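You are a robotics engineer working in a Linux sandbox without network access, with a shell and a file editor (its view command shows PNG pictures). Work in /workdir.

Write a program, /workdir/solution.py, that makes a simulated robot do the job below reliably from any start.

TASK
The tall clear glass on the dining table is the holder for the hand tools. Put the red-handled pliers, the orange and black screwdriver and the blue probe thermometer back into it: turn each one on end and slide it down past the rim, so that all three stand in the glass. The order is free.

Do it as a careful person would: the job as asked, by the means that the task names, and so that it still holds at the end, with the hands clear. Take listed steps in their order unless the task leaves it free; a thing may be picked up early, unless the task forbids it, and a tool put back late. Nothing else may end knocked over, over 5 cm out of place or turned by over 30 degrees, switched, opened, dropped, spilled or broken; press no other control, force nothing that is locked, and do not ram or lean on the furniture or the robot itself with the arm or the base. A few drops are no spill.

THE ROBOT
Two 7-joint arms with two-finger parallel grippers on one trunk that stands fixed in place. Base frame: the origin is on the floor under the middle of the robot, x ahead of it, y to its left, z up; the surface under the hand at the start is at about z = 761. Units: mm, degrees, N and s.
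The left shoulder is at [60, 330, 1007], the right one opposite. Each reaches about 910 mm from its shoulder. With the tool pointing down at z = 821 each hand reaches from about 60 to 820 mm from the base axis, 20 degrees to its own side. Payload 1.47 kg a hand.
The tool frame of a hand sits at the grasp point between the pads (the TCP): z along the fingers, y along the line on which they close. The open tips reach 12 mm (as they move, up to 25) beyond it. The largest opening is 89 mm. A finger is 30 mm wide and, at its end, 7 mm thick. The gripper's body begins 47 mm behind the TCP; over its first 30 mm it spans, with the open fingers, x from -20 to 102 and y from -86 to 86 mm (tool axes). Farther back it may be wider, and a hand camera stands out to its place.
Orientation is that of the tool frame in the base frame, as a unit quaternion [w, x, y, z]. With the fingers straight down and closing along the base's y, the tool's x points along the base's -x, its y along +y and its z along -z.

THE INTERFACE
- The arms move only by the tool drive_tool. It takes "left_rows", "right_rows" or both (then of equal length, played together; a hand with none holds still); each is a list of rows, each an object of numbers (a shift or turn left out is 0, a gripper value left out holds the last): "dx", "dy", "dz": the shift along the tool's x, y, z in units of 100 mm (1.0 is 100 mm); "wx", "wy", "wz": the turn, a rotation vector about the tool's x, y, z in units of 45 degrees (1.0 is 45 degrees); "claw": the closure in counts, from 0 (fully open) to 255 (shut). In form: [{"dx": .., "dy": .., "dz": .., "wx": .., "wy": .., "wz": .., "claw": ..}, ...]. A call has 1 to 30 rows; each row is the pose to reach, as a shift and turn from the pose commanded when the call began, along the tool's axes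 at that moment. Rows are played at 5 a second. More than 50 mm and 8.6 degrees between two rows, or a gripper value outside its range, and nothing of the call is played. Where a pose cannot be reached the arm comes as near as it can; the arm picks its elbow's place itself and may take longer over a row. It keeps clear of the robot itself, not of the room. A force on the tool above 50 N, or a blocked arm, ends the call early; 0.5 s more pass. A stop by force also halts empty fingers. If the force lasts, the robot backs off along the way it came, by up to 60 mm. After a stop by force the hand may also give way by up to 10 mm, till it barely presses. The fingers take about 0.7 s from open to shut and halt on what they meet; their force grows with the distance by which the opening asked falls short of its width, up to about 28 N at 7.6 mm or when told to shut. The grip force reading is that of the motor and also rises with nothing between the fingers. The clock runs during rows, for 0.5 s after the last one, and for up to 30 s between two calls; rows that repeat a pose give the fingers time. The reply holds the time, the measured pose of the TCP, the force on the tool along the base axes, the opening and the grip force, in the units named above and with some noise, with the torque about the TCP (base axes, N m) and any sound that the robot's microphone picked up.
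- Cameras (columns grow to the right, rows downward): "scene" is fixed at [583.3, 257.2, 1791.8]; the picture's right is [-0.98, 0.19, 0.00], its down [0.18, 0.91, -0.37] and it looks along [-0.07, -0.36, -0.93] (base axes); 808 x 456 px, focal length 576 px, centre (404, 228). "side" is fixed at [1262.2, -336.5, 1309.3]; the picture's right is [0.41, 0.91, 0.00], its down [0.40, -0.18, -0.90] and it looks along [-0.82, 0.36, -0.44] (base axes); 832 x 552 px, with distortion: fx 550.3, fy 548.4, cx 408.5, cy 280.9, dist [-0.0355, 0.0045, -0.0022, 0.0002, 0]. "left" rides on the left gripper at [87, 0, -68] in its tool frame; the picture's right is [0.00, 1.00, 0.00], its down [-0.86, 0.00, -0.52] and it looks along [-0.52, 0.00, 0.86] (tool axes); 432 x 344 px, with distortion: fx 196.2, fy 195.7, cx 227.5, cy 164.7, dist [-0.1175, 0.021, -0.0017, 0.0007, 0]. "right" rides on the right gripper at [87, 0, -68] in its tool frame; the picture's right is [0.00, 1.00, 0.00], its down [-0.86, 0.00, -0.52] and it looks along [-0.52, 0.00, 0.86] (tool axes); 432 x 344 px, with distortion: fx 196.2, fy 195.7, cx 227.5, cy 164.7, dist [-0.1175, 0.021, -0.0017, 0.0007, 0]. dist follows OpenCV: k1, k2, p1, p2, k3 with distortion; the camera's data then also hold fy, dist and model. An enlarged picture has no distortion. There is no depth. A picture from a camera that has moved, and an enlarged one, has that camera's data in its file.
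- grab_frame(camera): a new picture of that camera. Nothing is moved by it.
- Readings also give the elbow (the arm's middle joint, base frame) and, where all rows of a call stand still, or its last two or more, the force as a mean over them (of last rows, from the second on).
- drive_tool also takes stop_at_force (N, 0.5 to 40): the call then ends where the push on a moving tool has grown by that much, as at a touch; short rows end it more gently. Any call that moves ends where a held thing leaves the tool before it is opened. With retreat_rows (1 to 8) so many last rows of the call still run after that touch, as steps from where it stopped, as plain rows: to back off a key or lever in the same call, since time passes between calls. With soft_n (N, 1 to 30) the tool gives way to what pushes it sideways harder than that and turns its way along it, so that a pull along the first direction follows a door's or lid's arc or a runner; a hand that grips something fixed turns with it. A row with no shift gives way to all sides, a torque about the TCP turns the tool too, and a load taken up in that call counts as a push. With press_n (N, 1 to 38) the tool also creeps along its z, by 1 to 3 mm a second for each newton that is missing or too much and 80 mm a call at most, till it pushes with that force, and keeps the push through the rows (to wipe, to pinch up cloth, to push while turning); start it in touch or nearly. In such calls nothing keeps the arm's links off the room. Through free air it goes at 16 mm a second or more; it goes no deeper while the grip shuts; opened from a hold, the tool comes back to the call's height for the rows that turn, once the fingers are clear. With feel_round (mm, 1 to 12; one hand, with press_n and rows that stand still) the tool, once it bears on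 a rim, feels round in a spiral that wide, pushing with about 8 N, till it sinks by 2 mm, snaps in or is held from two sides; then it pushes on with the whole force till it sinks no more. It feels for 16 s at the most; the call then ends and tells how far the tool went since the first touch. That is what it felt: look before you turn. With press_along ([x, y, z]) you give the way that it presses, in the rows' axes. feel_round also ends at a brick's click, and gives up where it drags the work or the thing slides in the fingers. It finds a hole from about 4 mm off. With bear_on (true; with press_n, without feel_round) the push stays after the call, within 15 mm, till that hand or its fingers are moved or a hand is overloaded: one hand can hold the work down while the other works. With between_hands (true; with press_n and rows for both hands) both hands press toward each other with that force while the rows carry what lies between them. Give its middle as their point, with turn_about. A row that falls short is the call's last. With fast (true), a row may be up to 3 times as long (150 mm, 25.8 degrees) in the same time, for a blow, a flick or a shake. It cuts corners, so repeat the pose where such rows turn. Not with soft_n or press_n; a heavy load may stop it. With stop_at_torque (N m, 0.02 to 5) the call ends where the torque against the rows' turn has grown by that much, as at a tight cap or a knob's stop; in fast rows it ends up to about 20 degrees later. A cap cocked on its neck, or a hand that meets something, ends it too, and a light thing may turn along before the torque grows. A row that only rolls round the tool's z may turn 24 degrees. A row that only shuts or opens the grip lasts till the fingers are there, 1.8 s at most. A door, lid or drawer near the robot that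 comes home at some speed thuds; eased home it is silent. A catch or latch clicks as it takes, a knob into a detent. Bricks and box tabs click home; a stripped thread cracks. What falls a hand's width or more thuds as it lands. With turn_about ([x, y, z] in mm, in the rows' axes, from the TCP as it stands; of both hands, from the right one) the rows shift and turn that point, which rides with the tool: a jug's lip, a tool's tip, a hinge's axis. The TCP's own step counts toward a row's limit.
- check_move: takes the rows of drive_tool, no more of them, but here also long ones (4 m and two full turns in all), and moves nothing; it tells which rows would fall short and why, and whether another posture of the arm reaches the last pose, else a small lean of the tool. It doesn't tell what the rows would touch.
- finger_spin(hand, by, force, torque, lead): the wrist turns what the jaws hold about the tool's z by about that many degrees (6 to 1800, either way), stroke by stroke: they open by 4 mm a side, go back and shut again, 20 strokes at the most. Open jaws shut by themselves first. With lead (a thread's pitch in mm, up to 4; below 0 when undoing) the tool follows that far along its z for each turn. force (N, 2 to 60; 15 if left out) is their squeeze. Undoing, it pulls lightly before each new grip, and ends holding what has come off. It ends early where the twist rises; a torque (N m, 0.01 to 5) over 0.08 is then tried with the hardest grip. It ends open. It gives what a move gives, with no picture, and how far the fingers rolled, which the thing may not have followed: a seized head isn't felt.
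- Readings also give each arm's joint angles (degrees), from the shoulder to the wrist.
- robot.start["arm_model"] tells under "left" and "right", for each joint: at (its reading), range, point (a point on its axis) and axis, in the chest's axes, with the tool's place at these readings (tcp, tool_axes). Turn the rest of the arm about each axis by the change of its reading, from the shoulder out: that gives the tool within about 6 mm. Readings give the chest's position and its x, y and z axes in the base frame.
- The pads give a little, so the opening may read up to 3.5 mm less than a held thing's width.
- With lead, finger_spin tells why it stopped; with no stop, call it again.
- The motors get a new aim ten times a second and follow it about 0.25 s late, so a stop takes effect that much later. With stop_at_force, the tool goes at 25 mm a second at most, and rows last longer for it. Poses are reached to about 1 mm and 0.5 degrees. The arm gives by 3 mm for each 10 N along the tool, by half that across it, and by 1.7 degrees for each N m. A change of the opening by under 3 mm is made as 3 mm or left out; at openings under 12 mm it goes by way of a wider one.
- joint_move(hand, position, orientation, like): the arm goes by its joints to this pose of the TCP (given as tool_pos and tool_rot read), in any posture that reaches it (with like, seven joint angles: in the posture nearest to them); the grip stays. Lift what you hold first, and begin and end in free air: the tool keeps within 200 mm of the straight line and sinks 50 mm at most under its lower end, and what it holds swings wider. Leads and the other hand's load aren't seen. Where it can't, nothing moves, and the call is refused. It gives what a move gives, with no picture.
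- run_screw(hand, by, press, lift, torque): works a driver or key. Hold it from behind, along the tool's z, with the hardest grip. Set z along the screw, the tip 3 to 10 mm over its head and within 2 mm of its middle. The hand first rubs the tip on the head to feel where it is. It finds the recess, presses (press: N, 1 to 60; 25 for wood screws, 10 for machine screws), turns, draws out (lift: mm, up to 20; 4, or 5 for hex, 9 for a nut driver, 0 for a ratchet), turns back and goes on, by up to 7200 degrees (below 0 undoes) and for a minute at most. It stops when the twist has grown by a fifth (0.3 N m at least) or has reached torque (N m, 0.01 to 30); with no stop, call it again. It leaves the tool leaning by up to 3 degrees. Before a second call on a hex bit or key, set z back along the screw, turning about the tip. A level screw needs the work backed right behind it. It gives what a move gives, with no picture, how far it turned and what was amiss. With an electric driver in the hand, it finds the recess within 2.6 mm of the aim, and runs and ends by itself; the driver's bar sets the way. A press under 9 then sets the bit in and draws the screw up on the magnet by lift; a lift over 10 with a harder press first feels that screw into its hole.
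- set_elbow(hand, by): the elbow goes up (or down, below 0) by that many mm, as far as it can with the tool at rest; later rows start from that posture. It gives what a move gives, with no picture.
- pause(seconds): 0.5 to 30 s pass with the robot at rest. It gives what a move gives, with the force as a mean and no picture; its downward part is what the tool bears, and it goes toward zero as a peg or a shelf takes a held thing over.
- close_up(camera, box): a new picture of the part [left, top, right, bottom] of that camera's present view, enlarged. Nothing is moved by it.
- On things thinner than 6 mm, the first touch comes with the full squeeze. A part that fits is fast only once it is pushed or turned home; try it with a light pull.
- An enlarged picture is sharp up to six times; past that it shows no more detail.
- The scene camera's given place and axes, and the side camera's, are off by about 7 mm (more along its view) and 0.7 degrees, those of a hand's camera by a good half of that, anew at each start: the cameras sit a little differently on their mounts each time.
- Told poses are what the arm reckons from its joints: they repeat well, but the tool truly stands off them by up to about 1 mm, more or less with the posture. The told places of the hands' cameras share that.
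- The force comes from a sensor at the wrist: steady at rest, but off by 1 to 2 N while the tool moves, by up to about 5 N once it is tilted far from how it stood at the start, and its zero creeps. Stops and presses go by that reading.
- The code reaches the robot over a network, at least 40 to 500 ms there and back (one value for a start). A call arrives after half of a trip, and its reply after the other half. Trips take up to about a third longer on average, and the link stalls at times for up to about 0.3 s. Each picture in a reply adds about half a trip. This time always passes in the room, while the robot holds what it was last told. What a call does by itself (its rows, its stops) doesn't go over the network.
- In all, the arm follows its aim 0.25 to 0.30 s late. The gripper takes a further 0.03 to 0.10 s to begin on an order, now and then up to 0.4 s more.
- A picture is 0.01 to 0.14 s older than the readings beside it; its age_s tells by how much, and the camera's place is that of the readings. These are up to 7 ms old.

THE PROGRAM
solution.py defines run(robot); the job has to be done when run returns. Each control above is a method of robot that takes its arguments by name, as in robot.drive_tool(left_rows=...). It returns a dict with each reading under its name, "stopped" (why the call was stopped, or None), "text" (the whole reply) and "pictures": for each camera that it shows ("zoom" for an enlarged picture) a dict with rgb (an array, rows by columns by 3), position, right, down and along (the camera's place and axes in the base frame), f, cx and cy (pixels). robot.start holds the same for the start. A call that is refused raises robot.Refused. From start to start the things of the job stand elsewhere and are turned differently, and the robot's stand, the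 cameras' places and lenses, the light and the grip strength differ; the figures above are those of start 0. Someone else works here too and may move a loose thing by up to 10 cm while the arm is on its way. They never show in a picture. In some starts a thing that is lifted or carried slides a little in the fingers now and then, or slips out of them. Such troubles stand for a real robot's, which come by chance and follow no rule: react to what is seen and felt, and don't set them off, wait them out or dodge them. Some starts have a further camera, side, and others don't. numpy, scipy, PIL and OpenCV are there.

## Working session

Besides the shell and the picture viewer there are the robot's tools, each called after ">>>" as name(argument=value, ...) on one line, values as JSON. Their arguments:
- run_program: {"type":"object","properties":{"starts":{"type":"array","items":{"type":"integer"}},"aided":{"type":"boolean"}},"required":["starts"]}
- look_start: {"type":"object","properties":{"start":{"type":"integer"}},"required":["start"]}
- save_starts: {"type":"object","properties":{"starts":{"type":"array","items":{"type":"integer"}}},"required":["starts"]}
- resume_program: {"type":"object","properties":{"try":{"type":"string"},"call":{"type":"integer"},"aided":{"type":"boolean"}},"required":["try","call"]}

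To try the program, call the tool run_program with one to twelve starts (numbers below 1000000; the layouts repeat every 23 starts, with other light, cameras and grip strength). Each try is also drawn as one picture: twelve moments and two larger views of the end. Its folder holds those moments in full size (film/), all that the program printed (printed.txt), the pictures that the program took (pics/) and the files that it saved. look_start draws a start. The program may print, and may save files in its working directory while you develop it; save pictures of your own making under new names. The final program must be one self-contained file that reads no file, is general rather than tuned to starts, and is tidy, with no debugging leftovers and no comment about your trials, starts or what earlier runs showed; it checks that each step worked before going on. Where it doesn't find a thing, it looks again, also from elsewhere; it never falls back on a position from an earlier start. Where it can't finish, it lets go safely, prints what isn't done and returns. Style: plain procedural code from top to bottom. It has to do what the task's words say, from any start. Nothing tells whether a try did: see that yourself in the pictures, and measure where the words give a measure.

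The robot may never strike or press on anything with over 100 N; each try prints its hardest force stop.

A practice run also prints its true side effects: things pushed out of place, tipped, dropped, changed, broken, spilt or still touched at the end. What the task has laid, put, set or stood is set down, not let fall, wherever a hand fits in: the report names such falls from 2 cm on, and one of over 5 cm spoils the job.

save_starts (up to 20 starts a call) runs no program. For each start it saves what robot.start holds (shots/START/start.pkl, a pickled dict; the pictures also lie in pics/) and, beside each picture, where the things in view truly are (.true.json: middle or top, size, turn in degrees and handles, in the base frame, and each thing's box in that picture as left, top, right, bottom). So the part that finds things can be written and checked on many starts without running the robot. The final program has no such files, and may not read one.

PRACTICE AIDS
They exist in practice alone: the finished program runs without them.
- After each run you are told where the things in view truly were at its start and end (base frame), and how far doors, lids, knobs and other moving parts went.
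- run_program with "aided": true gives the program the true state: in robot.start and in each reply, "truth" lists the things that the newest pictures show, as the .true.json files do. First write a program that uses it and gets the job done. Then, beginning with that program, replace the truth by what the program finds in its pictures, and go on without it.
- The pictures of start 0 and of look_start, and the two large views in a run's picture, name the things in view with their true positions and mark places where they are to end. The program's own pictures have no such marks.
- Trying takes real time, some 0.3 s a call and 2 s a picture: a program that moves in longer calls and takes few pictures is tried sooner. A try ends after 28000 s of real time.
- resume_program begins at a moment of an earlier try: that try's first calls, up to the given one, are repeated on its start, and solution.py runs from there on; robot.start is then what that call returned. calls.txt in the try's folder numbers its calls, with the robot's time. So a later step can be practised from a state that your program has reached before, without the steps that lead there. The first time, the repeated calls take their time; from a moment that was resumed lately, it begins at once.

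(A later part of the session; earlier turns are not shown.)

```bash
cd /workdir; ls dev; wc -l dev/p*.py; cat dev/p1_arm.py
```

```text
base.py
chairs.py
common.py
exp1.py
kin0.py
kin1.py
logs.py
mont.py
p1_arm.py
p2_plan.py
p3_move.py
p4_cam.py
p5_table.py
p6_see.py
p7_main.py
proto_main.py
t_cal.py
t_cal2.py
t_col.py
t_col2.py
t_dbg.py
t_droop.py
t_find.py
t_fit.py
t_glass.py
t_hand.py
t_map.py
t_plan.py
t_shape.py
t_stand.py
t_tint.py
truthjob.py
  236 dev/p1_arm.py
  362 dev/p2_plan.py
  112 dev/p3_move.py
  118 dev/p4_cam.py
  114 dev/p5_table.py
  259 dev/p6_see.py
  186 dev/p7_main.py
   98 dev/proto_main.py
 1485 total
import itertools

import cv2
import numpy as np
from scipy import ndimage, optimize
from scipy.spatial.distance import cdist
from scipy.spatial.transform import Rotation

HANDS = ("left", "right")
CAMERAS = HANDS + ("scene",)
UP = np.array([0.0, 0.0, 1.0])
TABLE_Z = 761.0

# The glass: height, thickness of its bottom, outer radii and thickness of its wall (mm).
GLASS_HEIGHT, GLASS_FLOOR = 150.0, 8.0
GLASS_DEPTH = GLASS_HEIGHT - GLASS_FLOOR
RIM_RADIUS, FOOT_RADIUS, GLASS_WALL = 38.5, 30.0, 3.5

RED, ORANGE, BLUE, BLACK, STEEL = range(5)


def chain(stations, colour, step=6.0):
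    """Balls (x, y, z, radius, colour) along the stations of a tool's part, and their mirror images in y and z."""
    x, y, z, radius = np.array(stations, float).T
    at = np.linspace(x[0], x[-1], max(2, round((x[-1] - x[0]) / step) + 1))
    return [(a, left * np.interp(a, x, y), low * np.interp(a, x, z), np.interp(a, x, radius), colour)
            for left in (1, -1)[:1 + y.any()] for low in (1, -1)[:1 + z.any()] for a in at]


# A tool's frame has its origin at the rear end, x towards the tip and z towards the side it lies on.
# height, droop: of its axis as it lies; gap: between the finger tips and the table as it is taken;
# grip: where along it to hold it for the glass; balance: where to hold it to lay it elsewhere.
TOOLS = {
    "pliers": dict(
        length=174.0, width=55.0, height=8.0, droop=-1.2, grip=20.0, balance=(70.0,), gap=1.0,
        parts=chain([(6, 20.3, 0, 6.2), (35, 20.8, 0, 6.7), (70, 18.2, 0, 7.1), (94, 14.5, 0, 8.2)], RED)
        + chain([(106, 10, 0, 5), (122, 5, 0, 6), (145, 6, 0, 6), (169, 1, 0, 5)], STEEL, step=9)),
    "screwdriver": dict(
        length=204.0, width=33.0, height=14.5, droop=3.3, grip=30.0, balance=(50.0, 35.0), gap=4.0,
        parts=chain([(10.5, 4.7, 4.7, 10.5), (14.5, 4.8, 4.8, 10.6)], ORANGE, step=4)
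        + chain([(24, 0, 0, 16), (56, 0, 0, 16), (70, 0, 0, 14)], BLACK, step=7.5)
        + chain([(81, 4.0, 4.0, 7.8), (87, 4.0, 4.0, 7.8), (94.5, 4.4, 4.4, 8)], ORANGE, step=4.5)
        + chain([(106, 0, 0, 3), (201, 0, 0, 3)], STEEL, step=8)),
    "thermometer": dict(
        length=215.0, width=32.0, height=8.0, droop=0.0, grip=34.0, balance=(55.0,), gap=1.0,
        parts=chain([(4.5, 11.5, 3.5, 4.5), (95.5, 11.5, 3.5, 4.5)], BLUE, step=5.5)
        + chain([(8, 0, 0, 8), (92, 0, 0, 8)], BLUE, step=8) + chain([(103, 0, 0, 2), (213, 0, 0, 2)], STEEL, step=8)),
}
BALLS = {name: np.array([ball[:4] for ball in tool["parts"]]) for name, tool in TOOLS.items()}

# The shapes that each tool can take, as balls with their colour: the pliers' handles swing apart about their hinge.
SHAPES = {name: [np.array(tool["parts"])] for name, tool in TOOLS.items()}
SHAPES["pliers"] = [np.array([(x, y + np.sign(y) * spread * abs(1 - x / 131), *rest) for x, y, *rest in TOOLS["pliers"]["parts"]])
                    for spread in (0, 4, 8, 12)]

# The hand behind its fingers as balls in the tool frame, and the robot's own stand in the base frame.
HAND_BALLS = np.array([(0, 56, -45, 26), (0, -56, -45, 26), (0, 0, -70, 30), (0, 35, -90, 38), (0, -35, -90, 38),
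                       (45, 0, -72, 26), (82, 0, -70, 28), (0, 0, -140, 48), (-42, 0, -125, 28),
                       (0, 0, -195, 48), (0, 0, -247, 52)], float)
STAND_BALLS = np.array([(-90, 0, z, 45) for z in range(780, 1700, 60)]
                       + [(60, y, 660, 120) for y in range(-420, 421, 70)], float)

# Where each tool's axis is to pass the rim and the floor of the glass, ahead of and left of its middle as the hand sees it.
SEATS = {"pliers": ((15, 0), (2, 0)), "screwdriver": ((4, 0), (-11, 0)), "thermometer": ((-19, 0), (-16, 9))}
# Grips for the glass as (lean of the fingers towards the tip, camera towards the tip or away from it), with their cost.
# The heavy pliers stay put only if the pads lie squarely on their handles.
LIGHT_GRIPS = {(10, 1): 0.4, (20, 1): 0.0, (32, 1): 0.3, (42, 1): 1.2, (10, -1): 0.4}
GRIPS = {"pliers": {(2, 1): 0.2, (2, -1): 0.0}, "screwdriver": LIGHT_GRIPS, "thermometer": LIGHT_GRIPS}
HOVER = 80.0  # height from which the hand goes down to a lying tool
OVER_RIM = 22.0  # how high the tip passes over the rim
STAND_OFF = 80.0  # how far before the glass a tool is brought upright
LET_GO = 14.0  # by how much the fingers open to let a tool go
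LONGEST_DROP = 15.0  # how far a tool may slide down by itself where the hand can't follow it into the glass
DETOUR_COST = 3.5  # what a straight plan may cost beyond the best, before laying the tool elsewhere is weighed
FULL_OPENING = 88.7
CHAIR_HEIGHT = 300.0  # over the table

# Maps of the table: the corner and cell size (mm), and the number of cells along x and y.
MAP_CORNER, MAP_CELL, MAP_SHAPE = np.array([0.0, -750.0]), 2.5, (520, 720)


# ---------------------------------------------------------------- geometry

def unit(v):
    return v / np.linalg.norm(v, axis=-1, keepdims=True)


def level(angle):
    """The level direction at this angle (radians) from the base's x."""
    return np.array([np.cos(angle), np.sin(angle), 0.0])


def bearing(v):
    return np.arctan2(v[1], v[0])


def frame(origin, x, z):
    """The pose with this origin and x axis, and with its z axis as near to z as can be."""
    x = unit(np.asarray(x, float))
    y = unit(np.cross(z, x))
    pose = np.eye(4)
    pose[:3] = np.stack([x, y, np.cross(x, y), origin], 1)
    return pose


def step(shift=(0, 0, 0), turn=(0, 0, 0)):
    """The pose made of a shift (mm) and a rotation vector (degrees)."""
    pose = np.eye(4)
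    pose[:3, :3] = Rotation.from_rotvec(turn, degrees=True).as_matrix()
    pose[:3, 3] = shift
    return pose


def shifted(pose, shift):
    pose = pose.copy()
    pose[:3, 3] += shift
    return pose


def carried(pose, points):
    """Points, or balls with their radius, taken from the frame of a pose (or of many) to the base frame."""
    points = np.asarray(points, float)
    moved = points[..., :3] @ np.swapaxes(pose[..., :3, :3], -1, -2) + pose[..., None, :3, 3]
    extra = np.broadcast_to(points[..., 3:], moved.shape[:-1] + (points.shape[-1] - 3,))
    return np.concatenate([moved, extra], -1)


def apart(a, b):
    """Distance (mm) and angle (degrees) between two poses."""
    turn = Rotation.from_matrix(a[:3, :3].T @ b[:3, :3]).magnitude()
    return np.linalg.norm(a[:3, 3] - b[:3, 3]), np.degrees(turn)


def lying(job, name, x, y, yaw):
    """The pose of a tool that lies on the table with its rear end at x, y."""
    return frame([x, y, job["table"] + TOOLS[name]["height"]], level(yaw), -UP) @ drooping(name)


def drooping(name):
    """How a lying tool's axis tips from the level, about its handle."""
    return step((30, 0, 0), (0, -TOOLS[name]["droop"], 0)) @ step((-30, 0, 0))


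def tip_of(name, pose):
    return pose[:3, 3] + TOOLS[name]["length"] * pose[:3, 0]


# ---------------------------------------------------------------- the arms' kinematics

def about_z(angle):
    c, s, o = np.cos(angle), np.sin(angle), np.zeros_like(angle)
    return np.stack([c, -s, o, s, c, o, o, o, o + 1], -1).reshape(np.shape(angle) + (3, 3))


def about_y(angle):
    c, s, o = np.cos(angle), np.sin(angle), np.zeros_like(angle)
    return np.stack([c, o, s, o, o + 1, o, -s, o, c], -1).reshape(np.shape(angle) + (3, 3))


def measure_arm(start, hand):
    """Link vectors of an arm with all joints at zero, where its axes lie along z and y in turn."""
    model = start["arm_model"][hand]
    undo, points, signs = np.eye(4), [], []
    for axis, point, angle in zip(model["axis"], model["point"], model["at"]):
        points.append(carried(undo, [point])[0])
        signs.append(np.sign((undo[:3, :3] @ axis).sum()))
        undo = undo @ step(point, -angle * unit(np.array(axis))) @ step(-np.array(point))
    flat = np.array([1, 0, 1])
    low, high = np.array(model["range"]).T
    return dict(shoulder=points[0] + start["chest position"], signs=np.array(signs),
                upper=(points[3] - points[0]) * flat, fore=(points[5] - points[3]) * flat,
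                hand=(carried(undo, [model["tcp"]])[0] - points[5]) * flat,
                axes=np.round(undo[:3, :3] @ np.array(model["tool_axes"]).T),
                low=np.maximum(low, [-175, -110, -175, 0, -175, -80, -175]),
                high=np.minimum(high, [175, 110, 175, 170, 175, 150, 175]))


def forward(arm, joints):
    """Tool poses, elbows and wrists for rows of joint angles."""
    q = np.radians(np.atleast_2d(joints) * arm["signs"]).T
    upper = about_z(q[0]) @ about_y(q[1]) @ about_z(q[2])
    fore = upper @ about_y(q[3])
    hand = fore @ about_z(q[4]) @ about_y(q[5])
    elbow = arm["shoulder"] + upper @ arm["upper"]
    wrist = elbow + fore @ arm["fore"]
    pose = np.tile(np.eye(4), (len(elbow), 1, 1))
    pose[:, :3, :3] = hand @ about_z(q[6]) @ arm["axes"]
    pose[:, :3, 3] = wrist + hand @ arm["hand"]
    return pose, elbow, wrist


def straight_elbow(arm):
    """The elbow's angle (radians) with the arm stretched."""
    return np.arctan2(arm["upper"][0], arm["upper"][2]) - np.arctan2(arm["fore"][0], arm["fore"][2])


def inverse(arm, pose):
    """Postures that reach a pose: for each angle of the last joint, the others follow in closed form."""
    q7 = np.radians(np.arange(-174.0, 175.0, 2.0))
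    hand = pose[:3, :3] @ arm["axes"].T @ about_z(-q7)
    span = pose[:3, 3] - hand @ arm["hand"] - arm["shoulder"]
    a, b = np.linalg.norm(arm["upper"]), np.linalg.norm(arm["fore"])
    cosine = ((span ** 2).sum(1) - a * a - b * b) / (2 * a * b)
    q4 = np.arccos(np.clip(cosine, -1, 1)) + straight_elbow(arm)
    in_fore = about_y(-q4) @ arm["upper"] + arm["fore"]
    in_hand = np.einsum("nji,nj->ni", hand, span)
    sine = -in_hand[:, 1] / in_fore[:, 0]
    valid = (abs(cosine) < 1) & (abs(sine) < 1)
    q7, hand, q4, in_fore, in_hand, sine = (np.concatenate([v[valid]] * 2) for v in (q7, hand, q4, in_fore, in_hand, sine))
    q5 = np.where(np.arange(len(sine)) < len(sine) / 2, np.arcsin(sine), np.pi - np.arcsin(sine))
    q6 = np.arctan2(in_fore[:, 0] * np.cos(q5), in_fore[:, 2]) - np.arctan2(in_hand[:, 0], in_hand[:, 2])
    upper = hand @ about_y(-q6) @ about_z(-q5) @ about_y(-q4)
    found = [np.stack([np.arctan2(k * upper[:, 1, 2], k * upper[:, 0, 2]), k * np.arccos(np.clip(upper[:, 2, 2], -1, 1)),
                       np.arctan2(k * upper[:, 2, 1], -k * upper[:, 2, 0]), q4, q5, q6, q7], 1) for k in (1, -1)]
    joints = (np.degrees(np.vstack(found)) * arm["signs"] + 180) % 360 - 180
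    usable = ((joints > arm["low"] + 5) & (joints < arm["high"] - 5)).all(1) & (abs(joints[:, 2]) < 120)
    return joints[usable & (joints[:, 3] > np.degrees(straight_elbow(arm)) + 8)]


def arm_balls(arm, joints):
    """Tool poses, and balls that cover hand and links, for rows of joint angles."""
    pose, elbow, wrist = forward(arm, joints)
    links = [wrist + k * (elbow - wrist) for k in (0, 0.25, 0.5, 0.75, 1)] + [(elbow + arm["shoulder"]) / 2]
    links = np.concatenate([np.stack(links, 1), np.full((len(pose), len(links), 1), 65.0)], -1)
    return pose, np.concatenate([carried(pose, HAND_BALLS), links], 1)


def finger_reach(opening):
    """How far the finger tips stand out beyond the TCP: they swing on an arc as they close."""
    return np.sqrt(55.0 ** 2 - (opening / 2 - 8.9) ** 2) - 30.0


def finger_balls(opening):
    tip = finger_reach(opening)
    return np.array([(x, side * (opening / 2 + r - 0.5), tip - back, r) for side in (1, -1)
                     for back, r, across in ((4, 4.5, (-11, -4, 4, 11)), (15, 6, (-9, 0, 9)), (30, 9, (-7, 7))) for x in across])
```

```bash
cd /workdir; cat dev/p2_plan.py
```

```text
# ---------------------------------------------------------------- what is in the way

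def other(hand):
    return HANDS[1 - HANDS.index(hand)]


def glass_balls(job):
    if job["glass"] is None:
        return np.zeros((0, 4))
    heights = np.linspace(20, GLASS_HEIGHT - 20, 7)
    radii = np.interp(heights, [0, GLASS_HEIGHT], [FOOT_RADIUS, RIM_RADIUS]) + 2
    wall = [(*job["glass"], job["table"] + h, r) for h, r in zip(heights, radii)]
    rim = [(*(rim_centre(job) + RIM_RADIUS * level(a)), 4) for a in np.linspace(0, 2 * np.pi, 16, endpoint=False)]
    return np.array(wall + rim)


def rim_centre(job):
    return np.array([*job["glass"], job["table"] + GLASS_HEIGHT])


def obstacles(job, but=None):
    """Balls that cover the stand, the glass and the tools other than one."""
    return np.vstack([STAND_BALLS, glass_balls(job)] + [tool_balls(job, name) for name in job["tools"] if name != but])


def tool_balls(job, name):
    return carried(job["tools"][name], job["shapes"][name][:, :4])


def gap_between(balls, others):
    """The least gap between each set of balls and the others."""
    flat = balls.reshape(-1, 4)
    gaps = (cdist(flat[:, :3], others[:, :3]) - others[:, 3]).min(1) - flat[:, 3]
    return gaps.reshape(balls.shape[:-1]).min(-1)


def over_table(job, balls):
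    return (balls[..., 2] - balls[..., 3]).min(-1) - job["table"]


def map_value(chart, points):
    cells = np.round((points[..., :2] - MAP_CORNER) / MAP_CELL).astype(int)
    return chart[cells[..., 0].clip(0, chart.shape[0] - 1), cells[..., 1].clip(0, chart.shape[1] - 1)]


def trespass(job, balls):
    """How far low parts stand out over the table's edge, where the chairs are."""
    beyond = balls[..., 3] - map_value(job["roaming"], balls)
    low = job["table"] + CHAIR_HEIGHT - balls[..., 2] + balls[..., 3]
    return np.maximum(np.minimum(beyond, low), 0).max(-1)


def below(value, limit):
    """A cost that is nothing from the limit on, and one at zero."""
    return (np.maximum(limit - value, 0) / limit) ** 2


# ---------------------------------------------------------------- choosing postures and paths

def strain(arm, joints):
    """The cost of postures by how near they are to limits, to a stretched arm or to a twisted one."""
    margins = np.minimum(joints - arm["low"], arm["high"] - joints)
    bend = joints[:, 3] - np.degrees(straight_elbow(arm))
    return (3 * below(margins, 25).sum(1) + 6 * below(bend, 32)
            + 0.6 * (joints[:, 2] / 90) ** 2 + 0.3 * (joints[:, 4] / 90) ** 2)


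def postures(job, hand, poses, others):
    """The cheapest run of postures through these poses, as (cost, postures), or None."""
    arm = job["arms"][hand]
    totals, runs = np.zeros(1), [[]]
    for pose in poses:
        joints = inverse(arm, pose)
        if not len(joints):
            return None
        costs = np.tile(strain(arm, joints)[:, None] / len(poses), (1, len(runs))) + totals
        if runs[0]:
            change = abs(joints[:, None] - np.array([run[-1] for run in runs])).max(-1)
            costs += np.where(change < 60, (change / 50) ** 2, np.inf)
        best = np.argsort(costs.min(1))[:36:3]
        balls = arm_balls(arm, joints[best])[1]
        links = balls[:, len(HAND_BALLS):]
        room = np.minimum(gap_between(links, others), over_table(job, links))
        extra = np.where(room > 10, 3 * below(room, 70) + (trespass(job, balls) / 70) ** 2, np.inf)
        totals = costs[best].min(1) + extra / len(poses)
        runs = [runs[costs[i].argmin()] + [joints[i]] for i in best]
    return (totals.min(), runs[totals.argmin()]) if np.isfinite(totals.min()) else None


def path_cost(job, hand, stops, others):
    """The cost of going through these postures by the joints, or infinity if something is in the way."""
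    arm = job["arms"][hand]
    legs = [np.linspace(a, b, 2 + int(abs(b - a).max() / 4)) for a, b in zip(stops, stops[1:])]
    pose, balls = arm_balls(arm, np.vstack(legs))
    ends = carried(pose, [(0, 30, 0, 28), (0, -30, 0, 28)])
    overhang = 0.0
    if job["held"] and job["held"]["hand"] == hand:
        load = carried(pose @ job["held"]["in_hand"], BALLS[job["held"]["name"]][::2])
        ends = np.concatenate([ends, load], 1)
        overhang = below(map_value(job["area"], load[:, len(load[0]) // 2]), 100).mean()
    balls = np.concatenate([balls, ends], 1)
    room = np.minimum(gap_between(balls, others), over_table(job, balls))
    if room.min() < min(10, room[0] - 2, room[-1] - 2):
        return np.inf
    length = sum(abs(b - a).max() for a, b in zip(stops, stops[1:])) / 200
    length += np.linalg.norm(np.diff(pose[:, :3, 3], axis=0), axis=1).sum() / 600
    near = below(room, 60)
    return length + 8 * near.mean() + 4 * near.max() + (trespass(job, balls).max() / 70) ** 2 + 2 * overhang


def find_path(job, hand, goal):
    """Postures to pass on the way to the goal, or None."""
    arm, begin = job["arms"][hand], joints_of(job, hand)
    idle = arm_balls(job["arms"][other(hand)], joints_of(job, other(hand)))[1][0]
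    others = np.vstack([obstacles(job), idle])
    best = [begin, begin + (goal - begin) / 3, goal - (goal - begin) / 3, goal]
    cost = path_cost(job, hand, best, others)
    chance = np.random.default_rng(0)
    for attempt in range(400):
        if attempt >= 120 and np.isfinite(cost):
            break
        spread = chance.choice([4, 10, 20]) if np.isfinite(cost) else 30
        nudge = chance.normal(0, spread, 7) * chance.choice([0, 1], 7)
        stops = list(best)
        for k in ([1], [2], [1, 2])[attempt % 3]:
            stops[k] = np.clip(stops[k] + nudge, arm["low"] + 6, arm["high"] - 6)
        new_cost = path_cost(job, hand, stops, others) if min(q[3] for q in stops[1:3]) > 32 else np.inf
        if new_cost < cost - 0.02:
            best, cost = stops, new_cost
    return best[1:] if np.isfinite(cost) else None


# ---------------------------------------------------------------- choosing grips

def make_grip(name, at, lean, side, roll=0.0):
    """The hand's pose in a tool's frame: fingers leaning towards the tip, camera on the tip's side if side is 1."""
    tool = TOOLS[name]
    gap = 1.0 if roll else tool["gap"]
    sine, cosine = np.sin(np.radians(abs(roll))), np.cos(np.radians(roll))
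    depth = (tool["height"] - gap - (tool["width"] / 2 + 7) * sine) / cosine - 15 * np.sin(np.radians(abs(lean)))
    return (np.linalg.inv(drooping(name)) @ step((at, 0, 0), (roll, 0, 0)) @ step((0, 0, depth), (0, lean, 0))
            @ step((0, 0, -finger_reach(tool["width"])), (0, 0, 0 if side > 0 else 180)))


def hover_over(pose, grip, height=HOVER):
    """The hand's pose before it goes down to this grip on a lying tool."""
    return shifted(pose @ grip, height * unit(np.cross(level(bearing(pose[:3, 0])), (pose @ grip)[:3, 1])) * -np.sign(grip[0, 0]))


def reach_for(job, hand, name, pose, grip, others):
    """Cost, hover posture and finger opening for taking or laying down a tool with this grip, or None."""
    down, hover = pose @ grip, hover_over(pose, grip)
    found = postures(job, hand, [down, hover], others)
    if found is None:
        return None
    way = np.stack([shifted(down, k * (hover - down)[:3, 3]) for k in (0, 0.15, 0.3, 0.6, 1)])
    room = gap_between(carried(way, HAND_BALLS), others).min()
    width, best = 2 * (job["shapes"][name][:, 1] + job["shapes"][name][:, 3]).max(), None
    for side in np.minimum((11, 8, 5), (FULL_OPENING - width) / 2):
        spare = min(side, gap_between(carried(way, finger_balls(width + 2 * side)), others).min())
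        if best is None or spare > best[0]:
            best = spare, width + 2 * side
    if room < 4 or best[0] < 0.5:
        return None
    return found[0] + 3 * below(room, 35) + 3 * below(best[0], 8), found[1][1], best[1]


def standing(job, name, heading, foot, slope, height):
    """The pose of a tool on end, with the side it lay on towards the heading and its tip so high over the glass's floor.

    foot is the tip's place from the glass's middle and slope the tool's lean, both ahead and to the left.
    """
    across = np.stack([level(heading), level(heading + np.pi / 2)])
    tip = np.array([*job["glass"], job["table"] + GLASS_FLOOR + height]) + np.asarray(foot) @ across
    along = -unit(UP + np.asarray(slope) @ across)
    return frame(tip - TOOLS[name]["length"] * along, along, level(heading))


def slide(job, name, heading, seat, back, height):
    """A tool's pose on its way down: leaning back by so much over the rim, then upright, and at last as in its seat."""
    at_rim, foot = np.array(seat, float)
    slope = (at_rim - foot) / GLASS_DEPTH * np.clip(1.3 * (1 - height / GLASS_DEPTH), 0, 1)
    slope[0] -= back * np.clip(3 * height / GLASS_DEPTH - 2, 0, 1)
    return standing(job, name, heading, foot, slope, height)


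def pass_height(job, heading):
    """How high over the glass's floor a tip must come in, to clear the rim and the tools that lean this way."""
    balls = np.vstack([np.zeros((0, 4))] + [tool_balls(job, name) for name in job["standing"]])
    aside = balls[:, :3] - rim_centre(job)
    in_way = (aside @ level(heading) - balls[:, 3] < -18) & (abs(aside @ level(heading + np.pi / 2)) - balls[:, 3] < 25)
    return GLASS_DEPTH + max([OVER_RIM, *(aside[in_way, 2] + balls[in_way, 3] + 12)])


def way_in(job, hand, name, grip, heading, seat):
    """Cost, first posture and lean back for sliding a tool into the glass with this grip and heading, or None."""
    others, ways = np.vstack([STAND_BALLS, glass_balls(job)]), []
    for back in (0.0, 0.15):
        down, half, above = (slide(job, name, heading, seat, back, h) @ grip for h in (0, 90, pass_height(job, heading)))
        found = postures(job, hand, [down, half, above, shifted(above, -STAND_OFF * level(heading))], others)
        if found:
            ways.append((found[0] + 4 * back, found[1][-1], back))
            if found[0] < 1.5:
                break
    return min(ways, key=lambda way: way[0], default=None)


def from_wall(job, balls):
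    """The gap between each ball and the glass's wall, and whether the ball is on the wall's outer side, below the rim."""
    height = balls[..., 2] - job["table"]
    wall = np.interp(height, [0, GLASS_HEIGHT], [FOOT_RADIUS, RIM_RADIUS]) - GLASS_WALL / 2
    inward = wall - np.linalg.norm(balls[..., :2] - job["glass"], axis=-1)
    gap = np.hypot(inward, np.maximum(height - GLASS_HEIGHT + GLASS_WALL / 2, 0)) - GLASS_WALL / 2 - balls[..., 3]
    return gap, (inward < 0) & (height < GLASS_HEIGHT)


def hand_shape(name):
    """Balls that cover the hand as it holds a tool and as it lets go."""
    return np.vstack([HAND_BALLS[:7], finger_balls(TOOLS[name]["width"]), finger_balls(TOOLS[name]["width"] + LET_GO)])


def lowest_height(job, name, grip, heading, seat):
    """How near to the glass's floor the tip gets before the hand comes down on the rim."""
    for height in np.arange(0.0, 60.0):
        if from_wall(job, carried(slide(job, name, heading, seat, 0, height) @ grip, hand_shape(name)))[0].min() > 3.5:
            break
    return height


def choose_seat(job, name, grip, heading, tried):
    """The cost and the seat in which a tool and the hand have most room in the glass, and which is not one already tried."""
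    others = np.vstack([STAND_BALLS[:1]] + [tool_balls(job, inside) for inside in job["standing"]])
    usual, chance = np.array(SEATS[name], float), np.random.default_rng(0)

    def cost(seat):
        poses = np.array([slide(job, name, heading, seat, 0, height) for height in (0, 20, 45)])
        tips = [(*tip_of(name, slide(job, name, heading, seat, 0, height)), 4) for height in range(50, 171, 8)]
        balls = np.vstack([carried(poses, BALLS[name][::2]).reshape(-1, 4), tips])
        gap, outside = from_wall(job, balls)
        crowding = 2 * below(-8 if outside.any() else gap.min(), 4) + below(gap_between(balls, others), 5)
        crowding += below(gap_between(carried(poses[0] @ grip, hand_shape(name)), others), 6)
        again = sum(np.exp(-((seat - old) ** 2).sum() / 80) for old in tried)
        return crowding + (((seat - usual) / [[16], [30]]) ** 2).sum() + 2 * again

    best = (cost(usual), usual)
    for spread in (12, 12, 6, 3):
        seats = best[1] + chance.normal(0, spread, (40, 2, 2))
        best = min([best] + [(cost(seat), seat) for seat in seats], key=lambda option: option[0])
    return best


def choose_entry(job, heading, swings, tried):
    """The best way into the glass for the held tool, as it now sits in the fingers, near this heading; None if there is none."""
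    held = job["held"]
    name, grip = held["name"], np.linalg.inv(held["in_hand"])
    entries = []
    for swing in swings:
        turned = heading + np.radians(swing)
        cost, seat = choose_seat(job, name, grip, turned, tried)
        way, lowest = way_in(job, held["hand"], name, grip, turned, seat), lowest_height(job, name, grip, turned, seat)
        if way and lowest <= LONGEST_DROP:
            entries.append(dict(cost=cost + way[0] + (swing / 16) ** 2, heading=turned, seat=seat, posture=way[1], back=way[2],
                                lowest=lowest, crowding=cost))
    return min(entries, key=lambda entry: entry["cost"], default=None)


def ways_in(job, name):
    """For each hand and lean of the fingers, the best way into the glass as (cost, heading, posture)."""
    ways = {}
    for hand in HANDS:
        for kind, grip_cost in GRIPS[name].items():
            grip = make_grip(name, TOOLS[name]["grip"], *kind)
            for swing in range(-40, 41, 10):
                heading = job["heading"] + np.radians(swing)
                found = way_in(job, hand, name, grip, heading, SEATS[name])
                cost = found and found[0] + grip_cost + (swing / 16) ** 2
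                if found and cost < ways.get((hand, kind), [np.inf])[0]:
                    ways[hand, kind] = cost, heading, found[1]
    return ways


def direct_plans(job, name, pose, ways, others):
    """Plans that take a lying tool straight to the glass, the cheapest first."""
    plans = []
    for (hand, kind), (cost, heading, posture) in ways.items():
        grip = make_grip(name, TOOLS[name]["grip"], *kind)
        found = reach_for(job, hand, name, pose, grip, others)
        if found:
            plans.append(dict(cost=cost + found[0], hand=hand, grip=grip, posture=found[1], opening=found[2],
                              heading=heading, rest=None, next=posture, lean=kind))
    return sorted(plans, key=lambda plan: plan["cost"])


def any_grips(job, name, others):
    """Plans that only take a tool up, the cheapest first."""
    plans = []
    rolls = (0, -10, 10, -20, 20) if name == "screwdriver" else (0,)
    for hand in HANDS:
        for at in TOOLS[name]["balance"]:
            for lean in (-50, -40, -30, -15, -1, 1, 15, 30, 40, 50):
                for roll in rolls:
                    grip = make_grip(name, at, lean, np.sign(lean), roll)
                    found = reach_for(job, hand, name, job["tools"][name], grip, others)
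                    if found:
                        plans.append(dict(cost=found[0] + (lean / 45) ** 2 + (roll / 16) ** 2, hand=hand, grip=grip,
                                          posture=found[1], opening=found[2], lean=(at, lean, roll)))
    return sorted(plans, key=lambda plan: plan["cost"])


def resting_places(job, name, now, ways, others):
    """Free places on the table near a tool's pose, from which it goes easily to the glass, as (cost, pose), the cheapest first."""
    places = []
    for x in np.arange(300, 800, 50):
        for y in np.arange(-400, 750, 50):
            for yaw in np.radians(np.arange(0, 360, 30)):
                pose = lying(job, name, *(np.array([x, y]) - 60 * level(yaw)[:2]), yaw)
                balls = carried(pose, BALLS[name][::3])
                edge, free = map_value(job["area"], balls).min(), map_value(job["bare"], balls).min()
                if edge < 40 or free < 60:
                    continue
                room = gap_between(balls, others)
                if room > 35:
                    carry = np.linalg.norm(pose[:3, 3] - now[:3, 3]) / 400 + apart(pose, now)[1] / 150
                    places.append((carry + 3 * below(room, 110) + 3 * below(edge, 120) + 2 * below(free, 130), pose))
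    good_ways = dict(sorted(ways.items(), key=lambda way: way[1][0])[:3])
    rated = []
    for cost, pose in sorted(places, key=lambda place: place[0])[:400]:
        plans = direct_plans(job, name, pose, good_ways, others)
        if plans:
            rated.append((cost + plans[0]["cost"], pose))
    return sorted(rated, key=lambda place: place[0])


def choose_plan(job, name):
    """How to take a tool: straight to the glass or, if that is awkward, first to a better place on the table."""
    others = obstacles(job, name)
    ways = ways_in(job, name)
    plans = direct_plans(job, name, job["tools"][name], ways, others)[:1]
    if not ways or (plans and plans[0]["cost"] < min(way[0] for way in ways.values()) + DETOUR_COST):
        return plans[0] if plans else None
    grips = any_grips(job, name, others)
    grips = [plan for hand in HANDS for plan in [p for p in grips if p["hand"] == hand][:4]]
    for cost, pose in resting_places(job, name, job["tools"][name], ways, others)[:40]:
        for plan in grips:
            found = reach_for(job, plan["hand"], name, pose, plan["grip"], others)
            if found:
                turn = abs(found[1] - plan["posture"]).max() / 150
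                plans.append(dict(plan, cost=plan["cost"] + found[0] + cost + turn + 1, rest=pose, next=found[1]))
    return min(plans, key=lambda plan: plan["cost"], default=None)


def choose_heading(job):
    """The side from which all tools go in: one that suits both arms, or else the arm that reaches the glass."""
    grip = make_grip("screwdriver", TOOLS["screwdriver"]["grip"], 20, 1)
    outward, rated = bearing(job["glass"]), []
    for heading in outward + np.radians(np.arange(-50, 51, 5)):
        found = [way_in(job, hand, "screwdriver", grip, heading, SEATS["screwdriver"]) for hand in HANDS]
        costs = sorted(min(way[0], 6) if way else 7 for way in found)
        rated.append((2 * costs[0] + costs[1] + ((heading - outward) / 0.6) ** 2, heading))
    return min(rated)[1]
```

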